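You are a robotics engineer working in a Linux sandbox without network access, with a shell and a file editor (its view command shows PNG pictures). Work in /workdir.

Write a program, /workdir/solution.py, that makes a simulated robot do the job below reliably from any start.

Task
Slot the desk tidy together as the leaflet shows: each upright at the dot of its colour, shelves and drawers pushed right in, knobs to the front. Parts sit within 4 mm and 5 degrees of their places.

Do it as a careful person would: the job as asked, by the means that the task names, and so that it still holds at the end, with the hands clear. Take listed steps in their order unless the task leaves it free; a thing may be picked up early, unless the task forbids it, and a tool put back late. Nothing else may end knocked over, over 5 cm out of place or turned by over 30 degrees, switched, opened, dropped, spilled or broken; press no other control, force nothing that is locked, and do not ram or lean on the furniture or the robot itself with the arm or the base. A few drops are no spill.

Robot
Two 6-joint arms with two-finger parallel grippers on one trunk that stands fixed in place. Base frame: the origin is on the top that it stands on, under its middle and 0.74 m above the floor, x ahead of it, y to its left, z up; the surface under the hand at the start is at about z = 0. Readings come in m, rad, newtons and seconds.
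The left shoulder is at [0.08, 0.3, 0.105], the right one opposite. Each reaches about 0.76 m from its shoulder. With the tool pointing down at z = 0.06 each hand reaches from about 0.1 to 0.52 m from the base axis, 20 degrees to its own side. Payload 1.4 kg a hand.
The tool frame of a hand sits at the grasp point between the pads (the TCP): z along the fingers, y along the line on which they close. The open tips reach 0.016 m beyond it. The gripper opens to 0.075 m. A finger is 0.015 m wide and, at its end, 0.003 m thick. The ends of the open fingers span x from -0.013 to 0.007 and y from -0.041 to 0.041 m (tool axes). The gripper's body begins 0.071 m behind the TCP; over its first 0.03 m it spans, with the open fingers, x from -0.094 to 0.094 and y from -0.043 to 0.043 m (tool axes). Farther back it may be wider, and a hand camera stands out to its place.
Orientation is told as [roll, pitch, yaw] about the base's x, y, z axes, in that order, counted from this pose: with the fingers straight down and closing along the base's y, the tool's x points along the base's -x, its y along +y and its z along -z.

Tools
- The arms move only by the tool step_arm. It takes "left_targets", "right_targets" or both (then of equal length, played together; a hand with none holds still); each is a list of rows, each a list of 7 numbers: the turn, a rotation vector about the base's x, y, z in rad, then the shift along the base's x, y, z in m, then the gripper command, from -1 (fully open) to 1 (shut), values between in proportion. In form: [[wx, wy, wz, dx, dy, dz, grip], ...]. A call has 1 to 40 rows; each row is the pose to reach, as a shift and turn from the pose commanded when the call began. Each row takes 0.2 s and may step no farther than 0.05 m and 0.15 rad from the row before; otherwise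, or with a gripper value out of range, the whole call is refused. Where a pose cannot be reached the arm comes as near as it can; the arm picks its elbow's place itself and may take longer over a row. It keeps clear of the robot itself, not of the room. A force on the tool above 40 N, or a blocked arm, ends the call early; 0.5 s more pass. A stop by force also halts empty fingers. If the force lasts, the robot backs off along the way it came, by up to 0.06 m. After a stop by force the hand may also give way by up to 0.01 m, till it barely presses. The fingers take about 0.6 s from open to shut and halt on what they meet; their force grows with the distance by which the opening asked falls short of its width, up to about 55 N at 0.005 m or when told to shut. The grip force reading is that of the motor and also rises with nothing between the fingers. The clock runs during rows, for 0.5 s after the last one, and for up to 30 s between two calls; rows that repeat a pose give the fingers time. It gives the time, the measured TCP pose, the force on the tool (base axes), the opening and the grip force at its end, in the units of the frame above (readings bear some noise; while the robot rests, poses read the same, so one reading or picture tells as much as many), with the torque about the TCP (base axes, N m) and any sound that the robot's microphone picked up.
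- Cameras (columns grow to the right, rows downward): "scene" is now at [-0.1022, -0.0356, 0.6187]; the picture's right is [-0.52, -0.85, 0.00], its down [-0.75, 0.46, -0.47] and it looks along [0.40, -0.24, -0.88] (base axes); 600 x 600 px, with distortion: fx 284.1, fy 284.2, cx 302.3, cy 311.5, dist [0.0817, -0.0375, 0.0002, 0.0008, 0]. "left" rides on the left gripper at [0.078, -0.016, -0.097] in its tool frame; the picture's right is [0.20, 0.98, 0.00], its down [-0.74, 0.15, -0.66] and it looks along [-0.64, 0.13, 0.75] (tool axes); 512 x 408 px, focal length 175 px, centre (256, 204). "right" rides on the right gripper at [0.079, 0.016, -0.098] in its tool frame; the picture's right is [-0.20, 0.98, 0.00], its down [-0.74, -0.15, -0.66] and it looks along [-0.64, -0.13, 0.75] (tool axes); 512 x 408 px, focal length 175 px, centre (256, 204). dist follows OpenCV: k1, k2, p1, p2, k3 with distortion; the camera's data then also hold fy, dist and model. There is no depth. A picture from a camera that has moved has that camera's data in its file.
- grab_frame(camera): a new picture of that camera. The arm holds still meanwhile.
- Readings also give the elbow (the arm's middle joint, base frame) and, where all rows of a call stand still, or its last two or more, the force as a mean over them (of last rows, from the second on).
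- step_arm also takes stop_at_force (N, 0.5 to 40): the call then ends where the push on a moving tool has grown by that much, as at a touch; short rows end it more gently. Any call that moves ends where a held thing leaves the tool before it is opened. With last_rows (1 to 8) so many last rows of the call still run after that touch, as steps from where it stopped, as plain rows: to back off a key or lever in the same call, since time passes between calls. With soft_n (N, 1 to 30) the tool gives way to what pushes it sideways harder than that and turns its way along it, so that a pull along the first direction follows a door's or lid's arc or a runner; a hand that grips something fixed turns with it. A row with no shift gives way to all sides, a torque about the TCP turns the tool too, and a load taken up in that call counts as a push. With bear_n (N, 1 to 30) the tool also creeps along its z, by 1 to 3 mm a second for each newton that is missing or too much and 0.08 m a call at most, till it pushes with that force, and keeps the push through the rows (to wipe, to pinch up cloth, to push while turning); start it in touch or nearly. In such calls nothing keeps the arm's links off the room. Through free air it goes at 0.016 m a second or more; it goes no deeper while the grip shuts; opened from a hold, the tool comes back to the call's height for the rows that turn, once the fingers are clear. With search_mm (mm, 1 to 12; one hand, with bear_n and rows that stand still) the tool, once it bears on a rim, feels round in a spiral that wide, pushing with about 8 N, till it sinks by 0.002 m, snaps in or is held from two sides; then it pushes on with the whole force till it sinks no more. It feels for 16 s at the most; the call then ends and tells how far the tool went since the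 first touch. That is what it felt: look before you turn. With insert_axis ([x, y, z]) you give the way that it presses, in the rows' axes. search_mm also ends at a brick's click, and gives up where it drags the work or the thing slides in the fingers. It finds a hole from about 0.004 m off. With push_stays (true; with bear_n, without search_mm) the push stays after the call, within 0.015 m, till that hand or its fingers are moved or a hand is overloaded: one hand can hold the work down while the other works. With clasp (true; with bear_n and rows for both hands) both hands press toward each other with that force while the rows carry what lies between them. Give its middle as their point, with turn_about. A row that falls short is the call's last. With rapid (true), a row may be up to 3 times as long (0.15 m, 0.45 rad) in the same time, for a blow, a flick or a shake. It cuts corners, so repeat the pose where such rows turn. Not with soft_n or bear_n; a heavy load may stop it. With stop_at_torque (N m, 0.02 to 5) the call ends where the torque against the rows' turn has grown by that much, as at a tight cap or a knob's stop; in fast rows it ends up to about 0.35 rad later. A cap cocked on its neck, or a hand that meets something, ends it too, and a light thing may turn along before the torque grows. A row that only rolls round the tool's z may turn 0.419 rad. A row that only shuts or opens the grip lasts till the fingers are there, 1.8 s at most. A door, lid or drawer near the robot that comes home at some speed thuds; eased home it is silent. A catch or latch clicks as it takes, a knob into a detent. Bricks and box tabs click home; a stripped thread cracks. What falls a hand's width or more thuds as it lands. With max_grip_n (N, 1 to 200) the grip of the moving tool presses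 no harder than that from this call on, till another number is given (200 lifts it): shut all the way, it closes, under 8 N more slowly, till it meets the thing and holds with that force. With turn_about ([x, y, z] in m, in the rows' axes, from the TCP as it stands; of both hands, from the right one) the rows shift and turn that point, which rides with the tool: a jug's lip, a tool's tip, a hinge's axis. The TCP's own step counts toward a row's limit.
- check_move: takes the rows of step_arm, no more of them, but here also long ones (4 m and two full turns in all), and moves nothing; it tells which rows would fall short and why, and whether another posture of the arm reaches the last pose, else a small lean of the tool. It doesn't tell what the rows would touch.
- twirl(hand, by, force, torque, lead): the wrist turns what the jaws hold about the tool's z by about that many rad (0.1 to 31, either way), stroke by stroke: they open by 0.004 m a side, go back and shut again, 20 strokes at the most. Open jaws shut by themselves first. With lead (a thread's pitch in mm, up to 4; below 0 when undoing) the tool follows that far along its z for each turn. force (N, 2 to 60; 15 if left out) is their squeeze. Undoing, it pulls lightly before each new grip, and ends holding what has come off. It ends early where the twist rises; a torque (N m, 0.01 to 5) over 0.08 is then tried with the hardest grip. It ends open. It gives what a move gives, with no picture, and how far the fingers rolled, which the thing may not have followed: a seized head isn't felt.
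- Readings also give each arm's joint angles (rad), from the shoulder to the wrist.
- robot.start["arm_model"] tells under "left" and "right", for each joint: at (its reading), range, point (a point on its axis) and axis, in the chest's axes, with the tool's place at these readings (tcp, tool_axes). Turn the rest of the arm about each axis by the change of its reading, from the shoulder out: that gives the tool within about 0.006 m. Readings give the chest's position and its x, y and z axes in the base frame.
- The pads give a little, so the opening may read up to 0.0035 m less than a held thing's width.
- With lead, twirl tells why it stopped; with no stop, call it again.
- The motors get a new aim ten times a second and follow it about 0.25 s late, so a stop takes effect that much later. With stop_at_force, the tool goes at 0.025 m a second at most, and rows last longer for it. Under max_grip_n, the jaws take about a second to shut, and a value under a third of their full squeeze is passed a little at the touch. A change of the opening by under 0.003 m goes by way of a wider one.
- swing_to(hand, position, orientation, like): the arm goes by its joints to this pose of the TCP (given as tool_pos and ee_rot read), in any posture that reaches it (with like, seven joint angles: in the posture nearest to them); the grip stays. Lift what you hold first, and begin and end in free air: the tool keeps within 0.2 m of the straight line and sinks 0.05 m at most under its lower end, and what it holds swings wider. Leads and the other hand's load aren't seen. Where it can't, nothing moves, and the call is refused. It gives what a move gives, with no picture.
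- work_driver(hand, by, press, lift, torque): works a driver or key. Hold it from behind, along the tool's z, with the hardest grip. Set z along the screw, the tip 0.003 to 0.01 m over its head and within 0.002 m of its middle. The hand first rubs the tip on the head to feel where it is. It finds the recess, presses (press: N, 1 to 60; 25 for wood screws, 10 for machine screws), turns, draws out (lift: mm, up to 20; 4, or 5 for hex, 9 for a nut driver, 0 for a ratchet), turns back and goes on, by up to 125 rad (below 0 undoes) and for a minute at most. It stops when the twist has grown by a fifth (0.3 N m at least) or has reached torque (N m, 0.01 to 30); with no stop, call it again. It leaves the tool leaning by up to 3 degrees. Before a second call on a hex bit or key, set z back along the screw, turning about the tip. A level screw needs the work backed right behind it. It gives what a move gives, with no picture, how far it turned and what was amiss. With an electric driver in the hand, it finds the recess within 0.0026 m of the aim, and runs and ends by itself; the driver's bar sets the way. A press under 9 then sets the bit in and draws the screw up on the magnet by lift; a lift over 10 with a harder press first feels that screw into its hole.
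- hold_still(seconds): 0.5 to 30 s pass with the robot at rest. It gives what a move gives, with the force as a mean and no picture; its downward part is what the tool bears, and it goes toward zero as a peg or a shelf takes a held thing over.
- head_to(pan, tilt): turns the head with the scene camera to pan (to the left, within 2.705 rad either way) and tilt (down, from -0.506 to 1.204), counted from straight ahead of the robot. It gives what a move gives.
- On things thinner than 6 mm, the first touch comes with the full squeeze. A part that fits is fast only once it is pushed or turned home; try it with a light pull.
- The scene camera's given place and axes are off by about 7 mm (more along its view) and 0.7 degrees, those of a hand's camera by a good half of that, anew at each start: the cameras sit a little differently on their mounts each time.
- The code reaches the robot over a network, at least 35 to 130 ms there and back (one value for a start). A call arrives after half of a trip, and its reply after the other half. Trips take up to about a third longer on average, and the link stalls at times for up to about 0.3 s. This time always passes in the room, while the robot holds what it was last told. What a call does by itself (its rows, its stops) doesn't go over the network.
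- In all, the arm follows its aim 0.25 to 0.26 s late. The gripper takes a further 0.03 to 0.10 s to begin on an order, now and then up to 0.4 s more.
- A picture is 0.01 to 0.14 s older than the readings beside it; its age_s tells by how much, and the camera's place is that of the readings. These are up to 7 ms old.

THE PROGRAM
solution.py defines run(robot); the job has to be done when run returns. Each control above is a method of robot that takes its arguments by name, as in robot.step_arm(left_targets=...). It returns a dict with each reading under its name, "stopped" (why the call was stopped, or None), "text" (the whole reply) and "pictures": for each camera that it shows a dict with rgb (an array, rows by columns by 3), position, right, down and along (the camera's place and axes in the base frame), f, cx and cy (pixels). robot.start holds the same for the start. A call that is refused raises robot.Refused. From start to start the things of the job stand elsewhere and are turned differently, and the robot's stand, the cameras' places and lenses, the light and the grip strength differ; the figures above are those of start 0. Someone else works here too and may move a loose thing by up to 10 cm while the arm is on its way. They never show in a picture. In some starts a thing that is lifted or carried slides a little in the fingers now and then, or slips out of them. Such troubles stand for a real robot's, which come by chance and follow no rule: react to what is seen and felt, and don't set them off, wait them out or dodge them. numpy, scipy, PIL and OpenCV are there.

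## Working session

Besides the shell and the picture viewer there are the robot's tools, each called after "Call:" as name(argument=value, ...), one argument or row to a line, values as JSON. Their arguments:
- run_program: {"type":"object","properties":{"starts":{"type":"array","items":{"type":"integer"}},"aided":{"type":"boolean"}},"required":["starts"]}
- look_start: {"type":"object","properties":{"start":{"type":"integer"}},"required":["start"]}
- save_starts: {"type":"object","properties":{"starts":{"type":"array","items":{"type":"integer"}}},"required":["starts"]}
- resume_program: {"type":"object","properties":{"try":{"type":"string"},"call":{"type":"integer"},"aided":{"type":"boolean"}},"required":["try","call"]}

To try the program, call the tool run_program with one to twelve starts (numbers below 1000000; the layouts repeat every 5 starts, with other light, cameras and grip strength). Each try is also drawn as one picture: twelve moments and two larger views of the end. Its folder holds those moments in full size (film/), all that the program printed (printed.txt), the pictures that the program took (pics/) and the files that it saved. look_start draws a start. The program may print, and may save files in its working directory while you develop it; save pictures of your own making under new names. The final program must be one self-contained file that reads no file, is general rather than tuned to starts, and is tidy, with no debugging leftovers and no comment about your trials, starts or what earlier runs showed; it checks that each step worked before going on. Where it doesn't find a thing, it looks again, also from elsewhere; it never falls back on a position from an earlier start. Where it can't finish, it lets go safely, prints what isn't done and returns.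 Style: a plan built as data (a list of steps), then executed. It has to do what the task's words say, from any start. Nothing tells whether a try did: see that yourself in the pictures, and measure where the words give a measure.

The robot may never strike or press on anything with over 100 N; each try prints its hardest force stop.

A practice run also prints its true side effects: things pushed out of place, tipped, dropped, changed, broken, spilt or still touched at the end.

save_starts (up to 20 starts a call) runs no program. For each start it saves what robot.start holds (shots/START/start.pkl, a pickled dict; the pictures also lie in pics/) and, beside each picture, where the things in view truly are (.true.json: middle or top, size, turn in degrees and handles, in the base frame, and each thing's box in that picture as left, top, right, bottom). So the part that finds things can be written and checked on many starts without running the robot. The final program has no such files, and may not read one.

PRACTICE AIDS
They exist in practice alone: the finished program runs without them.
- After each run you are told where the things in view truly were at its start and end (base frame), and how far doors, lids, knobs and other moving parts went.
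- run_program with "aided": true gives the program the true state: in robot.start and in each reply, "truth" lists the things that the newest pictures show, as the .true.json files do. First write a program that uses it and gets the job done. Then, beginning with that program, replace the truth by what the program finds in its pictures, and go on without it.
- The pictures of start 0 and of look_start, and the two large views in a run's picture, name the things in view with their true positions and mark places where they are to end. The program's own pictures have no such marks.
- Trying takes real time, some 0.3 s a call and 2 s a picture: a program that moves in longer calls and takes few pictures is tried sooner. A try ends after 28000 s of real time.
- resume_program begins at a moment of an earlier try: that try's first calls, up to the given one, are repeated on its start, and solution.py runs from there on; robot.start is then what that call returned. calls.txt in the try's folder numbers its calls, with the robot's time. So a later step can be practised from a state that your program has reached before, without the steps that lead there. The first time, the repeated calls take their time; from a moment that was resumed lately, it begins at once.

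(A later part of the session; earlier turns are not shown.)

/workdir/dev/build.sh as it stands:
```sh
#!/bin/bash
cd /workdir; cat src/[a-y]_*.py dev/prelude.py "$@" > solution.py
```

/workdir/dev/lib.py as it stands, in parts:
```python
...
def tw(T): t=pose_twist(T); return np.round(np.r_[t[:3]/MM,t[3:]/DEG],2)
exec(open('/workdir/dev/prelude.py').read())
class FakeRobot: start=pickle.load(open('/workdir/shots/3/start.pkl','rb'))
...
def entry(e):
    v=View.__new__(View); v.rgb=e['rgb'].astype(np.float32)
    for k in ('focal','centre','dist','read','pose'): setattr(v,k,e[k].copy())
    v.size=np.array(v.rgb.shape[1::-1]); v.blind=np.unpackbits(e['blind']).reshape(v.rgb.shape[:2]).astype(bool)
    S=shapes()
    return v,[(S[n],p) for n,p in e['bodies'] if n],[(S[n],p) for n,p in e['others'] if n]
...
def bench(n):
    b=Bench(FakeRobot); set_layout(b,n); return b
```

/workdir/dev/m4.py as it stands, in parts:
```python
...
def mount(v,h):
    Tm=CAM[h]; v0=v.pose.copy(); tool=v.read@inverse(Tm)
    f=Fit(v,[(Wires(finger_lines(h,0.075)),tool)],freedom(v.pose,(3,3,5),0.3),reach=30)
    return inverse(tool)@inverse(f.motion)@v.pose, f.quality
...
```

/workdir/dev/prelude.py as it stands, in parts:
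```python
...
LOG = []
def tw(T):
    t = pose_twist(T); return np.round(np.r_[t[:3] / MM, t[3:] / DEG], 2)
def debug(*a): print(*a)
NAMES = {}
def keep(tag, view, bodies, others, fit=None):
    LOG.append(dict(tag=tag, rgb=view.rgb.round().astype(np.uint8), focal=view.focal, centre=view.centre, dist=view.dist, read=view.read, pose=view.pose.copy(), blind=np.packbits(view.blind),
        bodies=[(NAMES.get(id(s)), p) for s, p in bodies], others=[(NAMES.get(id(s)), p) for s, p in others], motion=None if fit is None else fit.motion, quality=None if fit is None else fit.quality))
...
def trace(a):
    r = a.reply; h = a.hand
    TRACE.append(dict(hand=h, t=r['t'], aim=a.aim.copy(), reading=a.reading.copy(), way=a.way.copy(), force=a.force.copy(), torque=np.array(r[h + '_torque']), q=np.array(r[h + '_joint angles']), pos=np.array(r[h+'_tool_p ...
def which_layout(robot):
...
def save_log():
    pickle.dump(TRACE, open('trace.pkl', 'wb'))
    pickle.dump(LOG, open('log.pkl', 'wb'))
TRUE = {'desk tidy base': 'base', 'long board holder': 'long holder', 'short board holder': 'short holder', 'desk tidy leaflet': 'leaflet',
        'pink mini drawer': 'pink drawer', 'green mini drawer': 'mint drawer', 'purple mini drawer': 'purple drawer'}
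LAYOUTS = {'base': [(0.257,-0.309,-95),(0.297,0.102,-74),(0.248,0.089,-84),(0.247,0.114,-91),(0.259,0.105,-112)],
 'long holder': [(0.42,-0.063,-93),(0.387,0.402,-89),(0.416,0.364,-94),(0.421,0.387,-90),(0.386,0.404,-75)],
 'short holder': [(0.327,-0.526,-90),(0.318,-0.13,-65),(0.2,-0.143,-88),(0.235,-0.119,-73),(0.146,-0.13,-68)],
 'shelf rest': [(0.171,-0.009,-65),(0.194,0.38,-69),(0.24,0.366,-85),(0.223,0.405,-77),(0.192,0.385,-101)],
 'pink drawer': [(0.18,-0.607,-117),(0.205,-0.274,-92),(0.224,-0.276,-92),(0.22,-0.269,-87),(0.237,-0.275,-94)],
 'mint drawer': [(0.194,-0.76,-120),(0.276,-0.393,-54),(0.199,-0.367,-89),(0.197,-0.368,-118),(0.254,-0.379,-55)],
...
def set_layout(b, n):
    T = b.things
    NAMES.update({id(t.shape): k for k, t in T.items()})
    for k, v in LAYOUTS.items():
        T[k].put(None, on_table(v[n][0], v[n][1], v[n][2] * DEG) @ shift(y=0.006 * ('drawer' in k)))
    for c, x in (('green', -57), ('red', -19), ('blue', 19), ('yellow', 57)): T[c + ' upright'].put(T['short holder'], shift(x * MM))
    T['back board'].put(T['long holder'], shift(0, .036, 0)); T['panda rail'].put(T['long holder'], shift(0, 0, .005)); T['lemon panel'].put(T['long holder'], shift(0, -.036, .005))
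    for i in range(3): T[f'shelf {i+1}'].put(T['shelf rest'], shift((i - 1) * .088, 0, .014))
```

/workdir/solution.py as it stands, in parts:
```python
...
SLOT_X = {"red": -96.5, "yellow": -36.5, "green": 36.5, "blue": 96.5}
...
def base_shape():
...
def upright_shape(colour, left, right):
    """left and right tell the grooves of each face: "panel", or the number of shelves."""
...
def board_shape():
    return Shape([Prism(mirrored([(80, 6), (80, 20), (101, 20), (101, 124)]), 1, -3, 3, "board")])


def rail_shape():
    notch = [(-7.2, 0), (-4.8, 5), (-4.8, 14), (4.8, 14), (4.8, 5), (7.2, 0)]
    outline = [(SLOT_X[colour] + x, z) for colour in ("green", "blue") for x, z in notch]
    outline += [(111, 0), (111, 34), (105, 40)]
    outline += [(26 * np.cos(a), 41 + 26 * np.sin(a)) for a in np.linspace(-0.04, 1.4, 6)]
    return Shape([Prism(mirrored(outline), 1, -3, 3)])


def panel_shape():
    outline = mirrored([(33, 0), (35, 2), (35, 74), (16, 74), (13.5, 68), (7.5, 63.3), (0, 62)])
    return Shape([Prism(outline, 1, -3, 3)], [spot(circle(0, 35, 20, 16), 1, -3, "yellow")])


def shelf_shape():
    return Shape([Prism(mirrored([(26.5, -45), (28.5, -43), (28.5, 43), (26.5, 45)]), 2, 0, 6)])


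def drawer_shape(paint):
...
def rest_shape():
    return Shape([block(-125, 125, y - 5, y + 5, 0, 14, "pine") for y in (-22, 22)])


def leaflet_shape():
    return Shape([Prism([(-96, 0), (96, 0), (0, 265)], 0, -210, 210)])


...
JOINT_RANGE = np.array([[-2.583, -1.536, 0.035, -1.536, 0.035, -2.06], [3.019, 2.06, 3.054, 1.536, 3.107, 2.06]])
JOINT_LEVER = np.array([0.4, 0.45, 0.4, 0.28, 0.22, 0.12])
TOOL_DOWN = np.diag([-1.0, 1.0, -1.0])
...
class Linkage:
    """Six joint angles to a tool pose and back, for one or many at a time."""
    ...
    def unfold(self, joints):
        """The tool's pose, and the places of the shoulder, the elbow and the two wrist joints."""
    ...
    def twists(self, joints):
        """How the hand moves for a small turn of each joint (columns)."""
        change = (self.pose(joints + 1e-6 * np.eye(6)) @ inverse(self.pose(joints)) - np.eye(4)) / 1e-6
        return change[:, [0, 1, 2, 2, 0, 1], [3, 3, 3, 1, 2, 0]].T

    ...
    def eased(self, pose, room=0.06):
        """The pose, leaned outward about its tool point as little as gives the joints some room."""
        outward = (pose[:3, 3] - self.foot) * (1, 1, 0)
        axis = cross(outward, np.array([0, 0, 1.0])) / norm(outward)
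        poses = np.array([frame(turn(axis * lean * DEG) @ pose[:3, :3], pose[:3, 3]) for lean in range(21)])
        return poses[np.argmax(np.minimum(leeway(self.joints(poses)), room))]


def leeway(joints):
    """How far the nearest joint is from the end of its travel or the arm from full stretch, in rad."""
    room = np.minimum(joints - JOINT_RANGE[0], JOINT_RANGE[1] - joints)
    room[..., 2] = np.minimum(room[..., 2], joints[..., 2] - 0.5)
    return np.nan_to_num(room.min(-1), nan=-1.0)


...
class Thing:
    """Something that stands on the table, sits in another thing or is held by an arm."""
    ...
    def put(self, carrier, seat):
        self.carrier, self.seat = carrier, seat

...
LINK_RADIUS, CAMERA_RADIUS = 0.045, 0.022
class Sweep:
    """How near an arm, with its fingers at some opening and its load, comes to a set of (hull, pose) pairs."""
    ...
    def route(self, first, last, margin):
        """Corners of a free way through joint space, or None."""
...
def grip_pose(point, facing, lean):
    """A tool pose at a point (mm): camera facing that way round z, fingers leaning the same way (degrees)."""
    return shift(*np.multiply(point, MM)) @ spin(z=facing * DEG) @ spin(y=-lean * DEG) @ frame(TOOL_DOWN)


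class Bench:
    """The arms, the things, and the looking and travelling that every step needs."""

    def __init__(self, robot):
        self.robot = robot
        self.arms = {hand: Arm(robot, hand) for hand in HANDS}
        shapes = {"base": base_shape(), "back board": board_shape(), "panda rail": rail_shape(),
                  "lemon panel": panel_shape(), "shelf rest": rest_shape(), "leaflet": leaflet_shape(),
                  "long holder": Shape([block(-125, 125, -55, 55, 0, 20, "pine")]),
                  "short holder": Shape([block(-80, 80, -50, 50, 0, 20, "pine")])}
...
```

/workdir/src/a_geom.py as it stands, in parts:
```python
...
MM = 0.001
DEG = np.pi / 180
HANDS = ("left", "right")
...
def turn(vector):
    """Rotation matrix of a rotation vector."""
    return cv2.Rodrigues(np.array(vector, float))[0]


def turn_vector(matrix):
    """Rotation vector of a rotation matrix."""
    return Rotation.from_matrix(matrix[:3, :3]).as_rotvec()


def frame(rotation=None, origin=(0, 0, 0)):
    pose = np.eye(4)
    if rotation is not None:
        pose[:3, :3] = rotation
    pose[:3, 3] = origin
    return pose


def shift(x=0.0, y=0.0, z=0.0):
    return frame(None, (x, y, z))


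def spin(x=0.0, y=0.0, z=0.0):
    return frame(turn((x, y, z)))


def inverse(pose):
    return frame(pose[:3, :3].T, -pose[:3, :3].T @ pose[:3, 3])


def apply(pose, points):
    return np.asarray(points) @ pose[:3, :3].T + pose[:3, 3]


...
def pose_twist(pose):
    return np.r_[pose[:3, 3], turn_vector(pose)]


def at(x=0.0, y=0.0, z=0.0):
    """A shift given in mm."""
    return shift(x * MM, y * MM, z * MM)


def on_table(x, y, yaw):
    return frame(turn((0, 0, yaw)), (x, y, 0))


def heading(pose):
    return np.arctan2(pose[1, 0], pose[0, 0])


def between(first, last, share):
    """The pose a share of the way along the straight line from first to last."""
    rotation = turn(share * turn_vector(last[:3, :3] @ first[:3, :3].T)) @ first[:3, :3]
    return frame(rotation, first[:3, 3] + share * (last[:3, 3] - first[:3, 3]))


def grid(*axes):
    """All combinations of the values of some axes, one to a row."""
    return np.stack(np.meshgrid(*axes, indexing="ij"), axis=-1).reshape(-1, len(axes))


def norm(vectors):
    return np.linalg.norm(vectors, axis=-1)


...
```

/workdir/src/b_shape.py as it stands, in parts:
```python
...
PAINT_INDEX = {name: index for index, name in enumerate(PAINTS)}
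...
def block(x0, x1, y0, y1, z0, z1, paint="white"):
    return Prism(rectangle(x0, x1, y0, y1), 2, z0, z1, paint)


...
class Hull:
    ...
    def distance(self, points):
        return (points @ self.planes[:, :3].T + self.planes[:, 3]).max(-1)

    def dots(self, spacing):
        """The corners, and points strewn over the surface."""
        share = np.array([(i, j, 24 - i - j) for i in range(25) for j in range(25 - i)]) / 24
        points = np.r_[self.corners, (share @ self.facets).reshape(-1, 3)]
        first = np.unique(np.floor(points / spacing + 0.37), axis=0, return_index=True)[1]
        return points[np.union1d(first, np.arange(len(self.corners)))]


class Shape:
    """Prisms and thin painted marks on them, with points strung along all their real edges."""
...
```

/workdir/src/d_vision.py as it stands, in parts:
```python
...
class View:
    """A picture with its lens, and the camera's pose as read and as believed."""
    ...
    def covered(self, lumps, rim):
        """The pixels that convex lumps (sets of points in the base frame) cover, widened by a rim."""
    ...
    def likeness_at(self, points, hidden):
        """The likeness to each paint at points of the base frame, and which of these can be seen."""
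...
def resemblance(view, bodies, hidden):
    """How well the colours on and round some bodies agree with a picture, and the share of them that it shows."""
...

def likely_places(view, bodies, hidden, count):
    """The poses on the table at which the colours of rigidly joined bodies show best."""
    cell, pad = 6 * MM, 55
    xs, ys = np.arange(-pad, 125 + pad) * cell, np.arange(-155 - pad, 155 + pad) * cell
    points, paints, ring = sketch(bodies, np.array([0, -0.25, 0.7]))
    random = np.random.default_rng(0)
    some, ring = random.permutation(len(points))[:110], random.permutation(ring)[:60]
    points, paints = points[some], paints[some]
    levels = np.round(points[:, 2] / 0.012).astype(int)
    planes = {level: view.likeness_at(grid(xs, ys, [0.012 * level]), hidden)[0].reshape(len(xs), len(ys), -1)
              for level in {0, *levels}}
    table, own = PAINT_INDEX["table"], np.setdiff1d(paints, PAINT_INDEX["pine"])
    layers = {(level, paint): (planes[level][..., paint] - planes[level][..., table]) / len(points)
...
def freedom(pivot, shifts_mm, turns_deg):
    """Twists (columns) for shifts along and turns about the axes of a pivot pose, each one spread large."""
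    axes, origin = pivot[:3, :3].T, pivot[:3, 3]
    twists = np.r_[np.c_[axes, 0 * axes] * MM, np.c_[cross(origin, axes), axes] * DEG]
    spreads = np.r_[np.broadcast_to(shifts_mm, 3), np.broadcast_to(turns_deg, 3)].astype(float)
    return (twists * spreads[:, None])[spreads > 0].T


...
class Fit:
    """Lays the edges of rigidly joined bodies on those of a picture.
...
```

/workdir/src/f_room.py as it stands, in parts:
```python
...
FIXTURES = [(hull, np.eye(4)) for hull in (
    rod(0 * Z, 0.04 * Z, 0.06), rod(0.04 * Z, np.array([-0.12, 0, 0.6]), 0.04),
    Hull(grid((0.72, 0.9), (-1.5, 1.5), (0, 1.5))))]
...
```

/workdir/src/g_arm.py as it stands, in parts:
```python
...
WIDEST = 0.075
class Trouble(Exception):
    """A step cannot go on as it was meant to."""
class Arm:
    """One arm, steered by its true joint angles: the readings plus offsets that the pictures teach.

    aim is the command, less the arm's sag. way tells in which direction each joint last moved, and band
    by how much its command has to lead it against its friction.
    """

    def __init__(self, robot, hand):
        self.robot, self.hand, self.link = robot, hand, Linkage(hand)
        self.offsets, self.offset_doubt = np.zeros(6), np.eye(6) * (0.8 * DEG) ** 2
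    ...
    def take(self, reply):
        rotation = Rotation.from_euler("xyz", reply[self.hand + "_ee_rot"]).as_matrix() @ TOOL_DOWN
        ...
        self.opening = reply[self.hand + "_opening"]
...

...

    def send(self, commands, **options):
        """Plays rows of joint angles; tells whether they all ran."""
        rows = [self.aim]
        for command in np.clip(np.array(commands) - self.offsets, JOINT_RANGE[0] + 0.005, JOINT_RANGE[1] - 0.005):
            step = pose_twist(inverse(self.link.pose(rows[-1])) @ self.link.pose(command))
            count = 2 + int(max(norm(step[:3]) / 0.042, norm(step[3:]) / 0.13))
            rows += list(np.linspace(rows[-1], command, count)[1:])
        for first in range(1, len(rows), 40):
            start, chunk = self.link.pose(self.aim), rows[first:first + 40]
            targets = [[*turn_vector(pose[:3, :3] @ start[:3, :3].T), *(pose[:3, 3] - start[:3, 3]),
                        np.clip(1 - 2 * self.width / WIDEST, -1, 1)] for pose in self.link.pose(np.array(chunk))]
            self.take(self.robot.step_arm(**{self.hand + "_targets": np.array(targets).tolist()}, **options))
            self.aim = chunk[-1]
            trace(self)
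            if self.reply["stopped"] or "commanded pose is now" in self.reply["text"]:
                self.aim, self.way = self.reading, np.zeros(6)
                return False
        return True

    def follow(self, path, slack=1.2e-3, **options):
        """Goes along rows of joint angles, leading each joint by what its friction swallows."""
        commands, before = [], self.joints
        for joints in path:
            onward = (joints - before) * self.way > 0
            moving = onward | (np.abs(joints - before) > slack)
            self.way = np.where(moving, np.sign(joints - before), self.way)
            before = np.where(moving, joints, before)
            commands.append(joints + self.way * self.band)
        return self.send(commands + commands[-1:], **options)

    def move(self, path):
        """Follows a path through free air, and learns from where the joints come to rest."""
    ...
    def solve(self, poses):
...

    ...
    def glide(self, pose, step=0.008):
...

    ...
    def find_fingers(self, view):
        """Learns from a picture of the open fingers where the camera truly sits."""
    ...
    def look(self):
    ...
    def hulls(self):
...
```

```bash
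cd /workdir; grep -B6 -A25 "out of reach" runs/004_start4/printed.txt | cut -c1-260 | head -60
```

```text
left_contact_force: [-1.4, 0.2, -1.7]
left_torque: [-0.02, -0.03, 0.0]
left_opening: 0.075
left_grip_force: 0.1
left_joint angles: [0.012, 0.421, 0.0, 1.192, 1.508, 1.559, 0.012]
left_elbow: [0.1882, 0.2991, 0.3459]
left hand out of reach, approached as far as the arm can: row 2 (row 2: joint 4 at its end (1 is at the shoulder); short by 0.011 m and 0.0 rad)
right_tool_pos: [0.3977, -0.2949, 0.1253]
right_ee_rot: [0.009, 0.01, -0.004]
right_contact_force: [0.2, -0.6, 0.2]
right_torque: [0.03, -0.01, -0.02]
right_opening: 0.075
right_grip_force: 0.0
right_joint angles: [0.009, 0.442, 0.0, 1.283, 1.428, 1.562, 0.012]
right_elbow: [0.1932, -0.2989, 0.344]
left joints allow a turn about the tool's z of: [2.094, -2.094]
chest position: [0.0002, -0.0, 0.105]
chest axes: [[1.0, 0.0, 0.0], [0.0, 1.0, 0.0], [0.0, 0.0, 1.0]]
head pan, tilt: [0.084, 0.948]
taken
left go [0.5  0.33 0.27] err mm [  4.3  -1.1 -58.1] deg [-0.15 -0.08  0.32] F [-4.4, -0.8, -2.8] None [] t 2.8
left go [0.5  0.23 0.27] err mm [ 10.4   0.6 -55.1] deg [-0.9  -1.74 -1.22] F [-4.3, 0.9, -3.6] None [] t 4.5
left go [0.5  0.13 0.27] err mm [ 11.   -0.1 -52. ] deg [-1.04 -1.8  -1.02] F [-4.7, 2.5, -3.4] None [] t 6.4
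left go [0.5  0.03 0.27] err mm [ 12.5  71.8 -56.5] deg [-1.04 -1.62 -1.25] F [-1.2, -0.4, 0.3] None [] t 7.5
left go [0.49 0.03 0.19] err mm [ 10.9  74.8 -69.7] deg [ 0.16  1.01 -0.72] F [5.1, -1.7, 1.0] None [] t 8.9
left go [0.49 0.13 0.19] err mm [ 12.1  73.7 -67.7] deg [0.2  0.04 0.74] F [4.0, -1.2, 1.2] None [] t 10.6
left go [0.49 0.23 0.19] err mm [ 11.   75.5 -66.4] deg [-0.15  0.09  0.72] F [4.2, 0.0, 1.5] None [] t 12.3
left go [0.49 0.3  0.19] err mm [  9.   72.8 -62.1] deg [-0.19 -1.    0.57] F [-1.9, -0.8, -1.1] None [] t 13.7
left go [0.48 0.23 0.16] err mm [ 11.7  72.4 -65.2] deg [-0.84  0.21 -1.17] F [3.2, 0.7, 1.2] None [] t 15.2
left go [0.48 0.13 0.12] err mm [ 14.   72.9 -48.9] deg [-1.04 -1.91 -1.31] F [0.2, 0.2, 1.5] None [] t 16.9
left go [0.48 0.05 0.12] err mm [ 10.8  74.1 -56.5] deg [-1.19 -1.91 -1.34] F [-3.7, 1.9, -1.7] None [] t 18.4
left go [0.33 0.1  0.12] err mm [ 16.6  72.3 -63.3] deg [-0.34 -1.47  0.52] F [2.9, -1.0, 0.6] None [] t 20.5
```

```bash
cd /workdir; python3 - <<'EOF'
p='/workdir/src/g_arm.py'; s=open(p).read()
a=s.index('    def send(self'); b=s.index('    def follow(self')
s=s[:a]+'''    def send(self, commands):
        """Plays rows of joint angles; tells whether they all ran."""
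        commands = list(np.clip(np.array(commands) - self.offsets, JOINT_RANGE[0] + 0.005, JOINT_RANGE[1] - 0.005))
        while commands:
            rows = [self.aim]
            while commands and len(rows) <= 40:
                step = pose_twist(inverse(self.link.pose(rows[-1])) @ self.link.pose(commands[0]))
                size = max(norm(step[:3]) / 0.042, norm(step[3:]) / 0.13)
                rows.append(commands.pop(0) if size <= 1 else rows[-1] + (commands[0] - rows[-1]) / np.ceil(size))
            start, *poses = self.link.pose(np.array(rows))
            grip = np.clip(1 - 2 * self.width / WIDEST, -1, 1)
            targets = [[*turn_vector(pose @ inverse(start)), *(pose - start)[:3, 3], grip] for pose in poses]
            self.take(self.robot.step_arm(**{self.hand + "_targets": np.array(targets).tolist()}))
            self.aim = rows[-1]
            trace(self)
            if self.reply["stopped"] or "out of reach" in self.reply["text"]:
                self.aim, self.way = self.reading, np.zeros(6)
            if self.reply["stopped"]:
                return False
        return True

'''+s[b:]
s=s.replace("def follow(self, path, slack=1.2e-3, **options):","def follow(self, path, slack=1.2e-3):").replace("commands[-1:], **options)","commands[-1:])")
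open(p,'w').write(s)
p='/workdir/src/a_geom.py'; s=open(p).read()
s=s.replace('''def between(first''','''def flattened(pose):
    return on_table(*pose[:2, 3], heading(pose))


def apart(first, last):
    """How far two poses are from each other, with a turn counted as the way of a point 0.1 m out."""
    return norm(last[:3, 3] - first[:3, 3]) + 0.1 * norm(turn_vector(inverse(first) @ last))


def between(first''')
open(p,'w').write(s)
p='/workdir/src/b_shape.py'; s=open(p).read()
s=s.replace('''    def dots(self, spacing):''','''    @cache
    def dots(self, spacing):''')
open(p,'w').write(s)
p='/workdir/src/d_vision.py'; s=open(p).read()
s=s.replace('''def likely_places(view, bodies, hidden, count):
    """The poses on the table at which the colours of rigidly joined bodies show best."""
    cell, pad = 6 * MM, 55
    xs, ys = np.arange(-pad, 125 + pad) * cell, np.arange(-155 - pad, 155 + pad) * cell
''','''def likely_places(view, bodies, hidden, area, count):
    """The poses in an area of the table (two corners) at which the colours of rigidly joined bodies show best."""
    cell, pad = 6 * MM, 55
    xs, ys = (np.arange(round(low / cell) - pad, round(high / cell) + pad) * cell for low, high in zip(*area))
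''')
open(p,'w').write(s)
EOF
cat > src/h_bench.py <<'EOF'
# ---------------------------------------------------------------- what is known of the table

BACKLASH = 0.2 * DEG
PARKED = np.array([-0.4, -1.0, 1.9, 0.67, 1.57, 0.0])
TABLE = np.array([(0.05, -0.93), (0.72, 0.93)])
SHELVES = ("shelf 1", "shelf 2", "shelf 3")
STANDING = ("base", "long holder", "short holder", "shelf rest", "pink drawer", "mint drawer", "purple drawer", "leaflet")
SURE, LIKELY = 0.72, 0.48


def grip_pose(point, facing, lean):
    """A tool pose at a point (mm): camera facing that way round z, fingers leaning the same way (degrees)."""
    return at(*point) @ spin(z=facing * DEG) @ spin(y=-lean * DEG) @ frame(TOOL_DOWN)


def hand_room(arm, poses):
    """For many tool poses: the joints' leeway, or less where the hand comes near the trunk or the arm's column."""
    joints = arm.link.joints(poses)
    places = arm.link.unfold(np.nan_to_num(joints))[1]
    points = np.stack([places[..., 2, :], places[..., 3, :], (poses @ arm.mount)[..., :3, 3], poses[..., :3, 3]], axis=-2)
    trunk = np.hypot(points[..., 0] + 0.22 * np.maximum(points[..., 2] - 0.04, 0), points[..., 1]) - 0.04
    gaps = np.minimum(trunk, arm.link.column.distance(points)) - (LINK_RADIUS, LINK_RADIUS, CAMERA_RADIUS, 0.03)
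    return np.minimum(leeway(joints), 4 * gaps.min(-1))


def unpacked_kit():
    """All things by name, the parts sitting in their holders."""
    shapes = {"base": base_shape(), "back board": board_shape(), "panda rail": rail_shape(),
              "lemon panel": panel_shape(), "shelf rest": rest_shape(), "leaflet": leaflet_shape(),
              "long holder": Shape([block(-125, 125, -55, 55, 0, 20, "pine")]),
              "short holder": Shape([block(-80, 80, -50, 50, 0, 20, "pine")])}
    for colour, grooves in zip(SLOT_X, ((0, 1), (1, "panel"), ("panel", 2), (2, 0))):
        shapes[colour + " upright"] = upright_shape(colour, *grooves)
    shapes.update({name: shelf_shape() for name in SHELVES})
    shapes.update({paint + " drawer": drawer_shape(paint) for paint in ("pink", "mint", "purple")})
    things = {name: Thing(name, shape) for name, shape in shapes.items()}
    for name, seat in (("lemon panel", at(0, -36, 5)), ("panda rail", at(0, 0, 5)), ("back board", at(0, 36, 0))):
        things[name].put(things["long holder"], seat)
    for colour, x in zip(SLOT_X, (-57, -19, 19, 57)):
        things[colour + " upright"].put(things["short holder"], at(x))
    for name, x in zip(SHELVES, (-88, 0, 88)):
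        things[name].put(things["shelf rest"], at(x, 0, 14))
    return things


class Bench:
    """The arms, the things, and the looking and travelling that every step needs."""

    def __init__(self, robot):
        self.robot = robot
        self.arms = [Arm(robot, hand) for hand in HANDS]
        self.things = unpacked_kit()
        self.base = self.things["base"]
        self.scene_fix = np.eye(4)

    def known(self):
        return [thing for thing in self.things.values() if thing.root.seat is not None]

    def standing(self):
        return [thing for thing in self.known() if thing.carrier is None]

    def carried(self, carrier):
        return [thing for thing in self.things.values() if thing.carrier is carrier]

    def group(self, root, pose):
        """The bodies of a thing and of what sits in it, if it stood at a pose."""
        return [(root.shape, pose)] + [(thing.shape, pose @ thing.seat) for thing in self.carried(root)]

    def strangers(self, root):
        return [thing.body for thing in self.known() if thing.root is not root]

    def other(self, arm):
        return self.arms[1 - self.arms.index(arm)]

    def obstacles(self, but=()):
        return FIXTURES + [thing.obstacle for thing in self.known() if thing not in but]

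    # ------------------------------------------------------------ travelling

    def travel(self, arm, joints, margin=0.025):
        load = self.carried(arm)
        sweep = Sweep(arm, self.obstacles(load) + self.other(arm).hulls(), max(arm.opening, arm.width),
                      [(thing.shape, thing.seat) for thing in load])
        corners = sweep.route(arm.joints, joints, margin)
        if corners is None:
            corners = sweep.route(arm.joints, joints, 0.4 * margin)
        if corners is None:
            raise Trouble(f"there is no free way for the {arm.hand} arm")
        debug("travel", arm.hand, len(corners), joints)
        path = []
        for first, last in zip(corners, corners[1:]):
            count = 4 + int(norm((last - first) * JOINT_LEVER) / 0.026)
            path += list(first + np.sin(np.linspace(0, np.pi / 2, count + 1)[1:, None]) ** 2 * (last - first))
        arm.move(path)

    def park(self, arm):
        if np.abs(arm.joints - PARKED).max() > 0.15:
            self.travel(arm, PARKED)

    def reach(self, arm, pose):
        """Takes a hand to a pose, or one leaned a little from it, with the other arm out of the way."""
        self.park(self.other(arm))
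        self.travel(arm, arm.solve(arm.link.eased(pose)))

    # ------------------------------------------------------------ looking

    def mask(self, view, root):
        """The pixels that show something other than a thing, the table or the leaflet behind them."""
        others = [thing for thing in self.known() if thing.root is not root and thing.name != "leaflet"]
        return view.blind | view.covered([apply(thing.pose, thing.shape.hull.corners) for thing in others], 0)

    def locate(self, view, root, area):
        """The likeliest pose of a thing in an area of the table, and the share of its outline that is found there."""
        hidden, others, found = self.mask(view, root), self.strangers(root), []
        for place in likely_places(view, self.group(root, np.eye(4)), hidden, area, 4):
            pixels_per_m = view.focal[0] / norm(view.pose[:3, 3] - apply(place, root.shape.middle))
            fit = Fit(view, self.group(root, place), freedom(place, (8, 8, 4), (0.7, 0.7, 6)), others,
                      round(4 + 0.012 * pixels_per_m))
            pose = fit.motion @ place
            colour, share = resemblance(view, self.group(root, pose), hidden)
            quality = fit.quality * (colour > 0.2 and share > 0.25 and fit.count > 30)
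            found.append((quality + 0.5 * colour * share ** 0.5 - 0.03 * np.sin(heading(pose)), quality, pose))
        _, quality, pose = max(found, key=lambda entry: entry[0])
        debug("locate", root.name, [(round(s, 2), round(q, 2)) for s, q, _ in found], tw(pose))
        return flattened(pose), quality

    def nearby(self, root):
        return root.pose[:2, 3] + [[-0.13], [0.13]]

    def scene_view(self):
        view = View(self.robot.grab_frame(camera="scene")["pictures"]["scene"])
        view.pose = view.read @ self.scene_fix
        view.blind = view.covered([apply(pose, hull.corners) for arm in self.arms for hull, pose in arm.hulls()], 4)
        keep("scene", view, [thing.body for thing in self.known()], [])
        return view

    def trim_scene_camera(self, view):
        fit = Fit(view, [thing.body for thing in self.known() if thing.name != "leaflet"],
                  freedom(view.pose, (7, 7, 10), 0.7))
        if fit.quality > LIKELY:
            view.pose = inverse(fit.motion) @ view.pose
            self.scene_fix = inverse(view.read) @ view.pose
        debug("scene camera", round(fit.quality, 2), tw(self.scene_fix))

    def glance(self):
        """Looks over the whole table for things that are no longer where they were."""
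        view = self.scene_view()
        for root in self.standing():
            fit = Fit(view, self.group(root, root.pose), freedom(root.pose, (4, 4, 2), (0, 0, 2)), self.strangers(root), 5)
            debug("  glance", root.name, round(fit.quality, 2), fit.count, tw(inverse(root.pose) @ fit.motion @ root.pose))
            if fit.quality < 0.55 and fit.count > 30:
                pose, quality = self.locate(view, root, self.nearby(root))
                if quality > max(0.6, fit.quality + 0.15):
                    debug("MOVED", root.name, tw(root.pose), tw(pose))
                    root.seat = pose

    def sight(self, arm, root, loose=4, free=True):
        """Finds a standing thing in a new picture of a hand's camera, and gives that picture or None.

        With the hand free of any touch, this also teaches the arm its offsets.
        """
        view = arm.look()
        joints, doubt = arm.link.twists(arm.joints), arm.offset_doubt + np.eye(6) * (0.08 * DEG) ** 2
        play = np.c_[joints * BACKLASH * (1 if free else 3), freedom(view.pose, 0.7, 0.1)]

        def aligned(pose, loose):
            own = freedom(pose, (loose, loose, 0), (0, 0, 0.35 * loose))
            spread = joints @ doubt @ joints.T + play @ play.T + own @ own.T
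            fit = Fit(view, self.group(root, pose), np.linalg.cholesky(spread), self.strangers(root), 8 + 2 * loose)
            debug("sight", root.name, round(fit.quality, 2), fit.count, tw(inverse(pose) @ fit.motion @ pose))
            keep("sight", view, self.group(root, pose), self.strangers(root), fit)
            return fit, spread, pose

        tries = [aligned(flattened(root.pose), loose)]
        if tries[0][0].quality < SURE:
            pose, quality = self.locate(view, root, self.nearby(root))
            if quality > tries[0][0].quality + 0.04:
                tries.append(aligned(pose, 6))
        fit, spread, pose = max(tries, key=lambda entry: entry[0].quality)
        if fit.quality < LIKELY:
            return None
        seen = inverse(arm.pose) @ fit.motion @ pose
        if free:
            gain = np.linalg.solve(spread, joints @ doubt).T
            arm.offsets = arm.offsets - gain @ np.linalg.cholesky(spread) @ fit.amounts
            arm.offset_doubt = doubt - gain @ (spread - fit.doubt) @ gain.T
        view.pose, root.seat = arm.pose @ arm.mount, arm.pose @ seen
        debug("  offsets", arm.offsets / DEG, "seen", tw(root.seat))
        return view

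    def refit(self, view, part, pivot, *spreads):
        """Corrects a part's seat by a picture, trying wider (mm, degrees) spreads as needed; tells if it was found."""
        others, fits = [thing.body for thing in self.known() if thing is not part], []
        pixels_per_mm = MM * view.focal[0] / norm(view.pose[:3, 3] - apply(part.pose, part.shape.middle))
        for shifts, turns in spreads:
            reach = round(3 + 2 * pixels_per_mm * (np.max(shifts) + np.max(turns)))
            fits.append(Fit(view, [part.body], freedom(pivot, shifts, turns), others, reach))
            debug("  refit", part.name, round(fits[-1].quality, 2), fits[-1].count, tw(inverse(pivot) @ fits[-1].motion @ pivot))
            keep("refit", view, [part.body], others, fits[-1])
            if fits[-1].quality > SURE:
                break
        fit = fits[int(np.argmax([fit.quality - 0.04 * rank for rank, fit in enumerate(fits)]))]
        if fit.quality > 0.35:
            part.seat = part.seat @ inverse(part.pose) @ fit.motion @ part.pose
        return fit.quality > 0.35

    def viewpoints(self, point, height):
        """Hands and free poses from which a point on the table and a thing of some height there can be seen."""
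        options = []
        for arm, swing, lean, far in product(self.arms, (0, -35, 35), (15, 30, 45, 60), (0.13, 0.19)):
            outward = point - arm.link.foot[:2]
            facing = np.arctan2(outward[1], outward[0]) / DEG + swing
            pose = grip_pose(np.r_[point, 0.7 * height] / MM, facing, lean) @ shift(z=-far)
            room = hand_room(arm, pose)
            if room > 0.05 and not self.carried(arm):
                options.append((min(room, 0.2) - 0.002 * (lean + abs(swing)) - 0.5 * far - 0.3 * norm(outward), arm, pose))
        given = []
        for _, arm, pose in sorted(options, key=lambda option: -option[0]):
            if all(apart(pose, earlier) > 0.1 for earlier in given) and \
                    Sweep(arm, self.obstacles(), arm.width).gaps(arm.solve([pose]))[0] > 0.035:
                given.append(pose)
                yield arm, pose

    def inspect(self, root, accept=lambda view: True):
        """Looks at a standing thing from close by, from several sides if need be."""
        for _ in range(2):
            for _, (arm, pose) in zip(range(3), self.viewpoints(root.pose[:2, 3], root.shape.bounds[1, 2] + max(
                    (part.shape.bounds[1, 2] for part in self.carried(root)), default=0))):
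                self.reach(arm, pose)
                view = self.sight(arm, root, 10)
                if view and accept(view):
                    return
            for arm in self.arms:
                self.park(arm)
            pose, quality = self.locate(self.scene_view(), root, TABLE)
            root.seat = pose if quality > LIKELY else root.seat
        raise Trouble(f"the {root.name} cannot be made out")


EOF
cat > src/i_survey.py <<'EOF'
# ---------------------------------------------------------------- the first look round

def clear_the_view(bench):
    for arm in bench.arms:
        arm.find_fingers(View(bench.robot.start["pictures"][arm.hand]))
        arm.glide(arm.link.eased(shift(z=0.09) @ arm.pose), 0.015)
        arm.glide(arm.link.eased(shift(z=0.03) @ arm.pose, 0.3), 0.02)
    for arm in bench.arms:
        bench.park(arm)


def views_of_the_table(bench):
    """Pictures from the head as it stands, then turned to either side, and at last from the hands."""
    pan, tilt = bench.robot.start["head pan, tilt"]
    yield bench.scene_view()
    for swing in (0.6, -0.6, 0):
        bench.robot.head_to(pan=pan + swing, tilt=tilt)
        yield bench.scene_view()
    for spot in ((0.3, 0), (0.3, 0.3), (0.3, 0.6), (0.3, -0.3), (0.3, -0.6)):
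        for _, (arm, pose) in zip(range(1), bench.viewpoints(np.array(spot), 0.2)):
            bench.reach(arm, pose)
            yield arm.look()


def sort_uprights(bench, view):
    """Reads the colour on top of each upright in the holder; tells whether all four are plain."""
    uprights = [bench.things[colour + " upright"] for colour in SLOT_X]
    seats, mark = [upright.seat for upright in uprights], grid((-1.5, 0, 1.5), (5, 9, 13), [148]) * MM
    votes = np.array([view.likeness_at(apply(upright.pose, mark), view.blind)[0].mean(0) for upright in uprights])
    votes = votes[:, [PAINT_INDEX[colour] for colour in SLOT_X]]
    order = max(permutations(range(4)), key=lambda order: votes[order, range(4)].sum())
    debug("colours", order, votes[order, range(4)], votes.sum())
    for upright, place in zip(uprights, order):
        upright.seat = seats[place]
    return np.sort(votes[order, range(4)])[1] > 0.15


def survey(bench, step):
    clear_the_view(bench)
    roots = [bench.things[name] for name in STANDING]
    for view in views_of_the_table(bench):
        for root in roots:
            if root.seat is None:
                pose, quality = bench.locate(view, root, TABLE)
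                root.seat = pose if quality > LIKELY else None
        missing = [root.name for root in roots if root.seat is None]
        if not missing:
            break
    if set(missing) - {"leaflet"}:
        raise Trouble("not found: " + ", ".join(missing))
    bench.trim_scene_camera(bench.scene_view())
    for root in sorted(roots[:-1], key=lambda root: -root.pose[1, 3]):
        bench.inspect(root, partial(sort_uprights, bench) if root.name == "short holder" else lambda view: True)
    for arm in bench.arms:
        bench.park(arm)
    bench.trim_scene_camera(bench.scene_view())


EOF
python3 - <<'EOF'
p='/workdir/dev/prelude.py'; s=open(p).read()
s=s.replace("""    for c, x in (('green', -57), ('red', -19), ('blue', 19), ('yellow', 57)): T[c + ' upright'].put(T['short holder'], shift(x * MM))
    T['back board'].put(T['long holder'], shift(0, .036, 0)); T['panda rail'].put(T['long holder'], shift(0, 0, .005)); T['lemon panel'].put(T['long holder'], shift(0, -.036, .005))
    for i in range(3): T[f'shelf {i+1}'].put(T['shelf rest'], shift((i - 1) * .088, 0, .014))
""","""    for c, x in (('green', -57), ('red', -19), ('blue', 19), ('yellow', 57)): T[c + ' upright'].put(T['short holder'], shift(x * MM))
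_kit = unpacked_kit
def unpacked_kit():
    things = _kit(); NAMES.update({id(t.shape): k for k, t in things.items()}); return things
""")
s=s.replace("def debug(*a): print(*a)","NOW = [0]\ndef debug(*a): print(f'{NOW[0]:6.1f}', *a)")
s=s.replace("    r = a.reply; h = a.hand\n","    r = a.reply; h = a.hand; NOW[0] = r['t']\n    if r['stopped'] or 'reach' in r['text'] or 'sound' in r['text'] or 'heard' in r['text']: debug('NOTE', r['stopped'], [l for l in r['text'].split('\\n') if not l.startswith(('left_', 'right_', 'chest', 'head', 't:'))])\n")
s=s.replace("LOG.append(dict(tag=tag, rgb=view.rgb.round().astype(np.uint8),","if not hasattr(view, 'kept'): view.kept = view.rgb.round().astype(np.uint8)\n    LOG.append(dict(tag=tag, t=NOW[0], rgb=view.kept,")
open(p,'w').write(s)
EOF
cat > dev/e3.py <<'EOF'
def run(robot):
    b = Bench(robot)
    try:
        survey(b, None)
        b.glance()
        for t in b.standing(): print(t.name, tw(t.pose))
    except Trouble as e:
        print('TROUBLE', e)
    finally:
        save_log()
EOF
cat > dev/stub.py <<'EOF'
"""kinematic stand-in: python3 stub.py START"""
import sys,pickle,time
g={}
exec(compile(open('/workdir/solution.py').read(),'/workdir/solution.py','exec'),g); globals().update(g)
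BAND=np.array([6,15,15,14,12,12])*1e-3
class Robot:
    class Refused(Exception): pass
    def __init__(s,n):
        s.start=pickle.load(open(f'/workdir/shots/{n}/start.pkl','rb')); s.r=dict(s.start); s.t=0
        s.pose={h:frame(Rotation.from_euler('xyz',s.r[h+'_ee_rot']).as_matrix()@TOOL_DOWN,s.r[h+'_tool_pos']) for h in HANDS}
        s.q={h:Linkage(h).joints(s.pose[h]) for h in HANDS}
        s.mount={h:inverse(s.pose[h])@View(s.start['pictures'][h]).read for h in HANDS}
        s.thick={h:0 for h in HANDS}; s.looks=0; s.calls=0
    def step_arm(s,**k):
        s.calls+=1
        for h in HANDS:
            if h+'_targets' not in k: continue
            rows=np.array(k[h+'_targets']); assert len(rows)<=40 and np.isfinite(rows).all()
            P=s.pose[h]; prev=P
            for r in rows:
                Q=frame(turn(r[:3])@P[:3,:3],P[:3,3]+r[3:6]); d=pose_twist(inverse(prev)@Q); prev=Q
                assert norm(d[:3])<=.05 and norm(d[3:])<=.15,d
                c=Linkage(h).joints(Q); assert np.isfinite(c).all(); s.q[h]=np.clip(s.q[h],c-BAND,c+BAND)
            s.pose[h]=Q; Q=Linkage(h).pose(s.q[h]); s.t+=.2*len(rows)+.6
            w=(1-r[6])/2*.075
            if w==0 and s.r[h+'_opening']>0.012:
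                s.thick[h]=0
                for t in B[0].known():
                    y=np.linspace(-.036,.036,145); ins=t.shape.hull.distance(apply(inverse(t.pose)@Q,np.c_[0*y,y,0*y+.004]))<0.0002
                    if ins[72]: s.thick[h]=ins.sum()*.0005-.0007
            s.r.update({h+'_tool_pos':Q[:3,3].tolist(),h+'_ee_rot':Rotation.from_matrix(Q[:3,:3]@TOOL_DOWN).as_euler('xyz').tolist(),h+'_opening':w if w else s.thick[h],'t':s.t})
        return dict(s.r)
    def grab_frame(s,camera):
        s.looks+=1
        p=dict(s.start['pictures'][camera])
        if camera!='scene':
            C=Linkage(camera).pose(s.q[camera])@s.mount[camera]; p.update(position=C[:3,3],right=C[:3,0],down=C[:3,1],along=C[:3,2])
        return {'pictures':{camera:p}}
    def __getattr__(s,k): return lambda **kw: dict(s.r)
class FakeFit(Fit):
    def __init__(s,view,bodies,twists,others=(),reach=10):
        s.amounts=np.zeros(twists.shape[1]); s.motion=np.eye(4); s.quality=.9; s.count=300; s.doubt=twists@twists.T*1e-2
g['Fit']=FakeFit
N=int(sys.argv[1]); B=[]
rng=np.random.default_rng(int(sys.argv[2]) if len(sys.argv)>2 else 0); DY=float(sys.argv[3]) if len(sys.argv)>3 else 0
def locate(self,view,root,area):
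    B[:]=[self]; x,y,w=LAYOUTS[root.name][N%5]; e=rng.normal(size=3)*(len(sys.argv)>2)
    return on_table(x+e[0]*.006,y+DY+e[1]*.006,(w+e[2]*6)*DEG)@shift(y=0.006*('drawer' in root.name)),0.9
Bench.locate=locate
def sort_uprights(b,v):
    for c,x in (('green',-57),('red',-19),('blue',19),('yellow',57)): b.things[c+' upright'].seat=at(x)
    return True
g['sort_uprights']=sort_uprights; g['keep']=lambda *a:None; g['save_log']=lambda:None
t=time.time(); r=Robot(N); g['run'](r); print('cpu',time.time()-t,'sim',r.t,'looks',r.looks,'calls',r.calls)
EOF
dev/build.sh dev/e3.py; cd dev; for n in 0 3; do python3 stub.py $n | grep -v "offsets\|glance"; done
```

```text
   0.0 fingers left 0.9 [0. 0. 0. 0. 0. 0.]
   3.6 fingers right 0.9 [0. 0. 0. 0. 0. 0.]
   7.2 travel left 2 [-0.4  -1.    1.9   0.67  1.57  0.  ]
  13.0 travel right 2 [-0.4  -1.    1.9   0.67  1.57  0.  ]
  17.8 scene camera 0.9 [0. 0. 0. 0. 0. 0.]
  17.8 travel right 2 [ 1.21 -0.05  1.81  1.13  1.57 -0.  ]
  25.4 sight shelf rest 0.9 300 [0. 0. 0. 0. 0. 0.]
  25.4 travel right 2 [0.58 0.09 1.42 1.11 1.57 0.  ]
  29.2 sight long holder 0.9 300 [0. 0. 0. 0. 0. 0.]
  29.2 travel right 2 [-0.05 -0.49  2.12  1.25  1.57 -0.  ]
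  34.2 sight base 0.9 300 [0. 0. 0. 0. 0. 0.]
  34.2 travel right 2 [-0.7  -0.19  1.61  1.2   1.57 -0.  ]
  38.4 sight short holder 0.9 300 [0. 0. 0. 0. 0. 0.]
  38.4 travel right 2 [-1.19  0.04  1.68  1.17  1.57  0.  ]
  41.6 sight pink drawer 0.9 300 [0. 0. 0. 0. 0. 0.]
  41.6 travel right 3 [-0.78  0.48  1.    1.13  1.57 -0.  ]
  46.8 sight purple drawer 0.9 300 [0. 0. 0. 0. 0. 0.]
  46.8 travel right 2 [-1.28  0.25  1.54  0.83  1.57 -0.  ]
  50.8 sight mint drawer 0.9 300 [0. 0. 0. 0. 0. 0.]
  50.8 travel right 2 [-0.4  -1.    1.9   0.67  1.57  0.  ]
  57.6 scene camera 0.9 [ 0.  0.  0. -0. -0. -0.]
base [ 257. -309.   -0.    0.    0.  -95.]
shelf rest [171.  -9.   0.  -0.   0. -65.]
leaflet [ 620. -260.    0.    0.    0.  -90.]
long holder [420. -63.   0.  -0.  -0. -93.]
short holder [ 327. -526.    0.   -0.   -0.  -90.]
pink drawer [ 185.35 -609.72    0.     -0.      0.   -117.  ]
mint drawer [ 199.2 -763.     0.    -0.    -0.  -120. ]
purple drawer [ 457.98 -692.48    0.     -0.      0.    -85.  ]
cpu 0.7892308235168457 sim 57.60000000000001 looks 11 calls 14
   0.0 fingers left 0.9 [0. 0. 0. 0. 0. 0.]
   3.4 fingers right 0.9 [0. 0. 0. 0. 0. 0.]
   6.8 travel left 2 [-0.4  -1.    1.9   0.67  1.57  0.  ]
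  12.6 travel right 2 [-0.4  -1.    1.9   0.67  1.57  0.  ]
  18.4 scene camera 0.9 [0. 0. 0. 0. 0. 0.]
  18.4 travel left 2 [-0.57 -0.5   2.13  1.26  1.57 -0.  ]
  22.8 sight shelf rest 0.9 300 [0. 0. 0. 0. 0. 0.]
  22.8 travel left 2 [-0.24 -0.14  1.64  1.12  1.57 -0.  ]
  26.6 sight long holder 0.9 300 [0. 0. 0. 0. 0. 0.]
  26.6 travel left 2 [ 0.78 -0.23  1.96  1.15  1.57  0.  ]
  31.4 sight base 0.9 300 [0. 0. 0. 0. 0. 0.]
  31.4 travel left 2 [-0.4  -1.    1.9   0.67  1.57  0.  ]
  37.6 travel right 2 [ 0.8  -0.53  1.81  1.34  1.57  0.  ]
  43.4 sight short holder 0.9 300 [0. 0. 0. 0. 0. 0.]
  43.4 travel right 3 [ 0.33  0.18  1.52  1.18  1.57 -0.  ]
  48.8 sight purple drawer 0.9 300 [0. 0. 0. 0. 0. 0.]
  48.8 travel right 3 [ 0.19 -0.59  2.12  1.35  1.57 -0.  ]
  54.4 sight pink drawer 0.9 300 [0. 0. 0. 0. 0. 0.]
  54.4 travel right 2 [-0.4  -1.    1.9   0.67  1.57  0.  ]
TROUBLE the mint drawer cannot be made out
cpu 1.157167911529541 sim 58.800000000000004 looks 10 calls 14
```

```bash
cd /workdir; sed -i 's/(0, -35, 35), (15, 30, 45, 60), (0.13, 0.19))/(0, -40, 40), range(-15, 61, 15), (0.11, 0.17))/; s/0.002 \* (lean + abs(swing))/0.002 * (abs(lean - 15) + abs(swing))/' src/h_bench.py; dev/build.sh dev/e3.py; cd dev; for n in 2 3 4 6; do python3 stub.py $n | grep "TROUBLE\|cpu"; done
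```

```text
TROUBLE the pink drawer cannot be made out
cpu 0.6920690536499023 sim 53.2 looks 9 calls 13
cpu 0.7481584548950195 sim 63.0 looks 11 calls 15
cpu 2.4531960487365723 sim 64.6 looks 11 calls 15
cpu 0.720503568649292 sim 59.4 looks 11 calls 15
```

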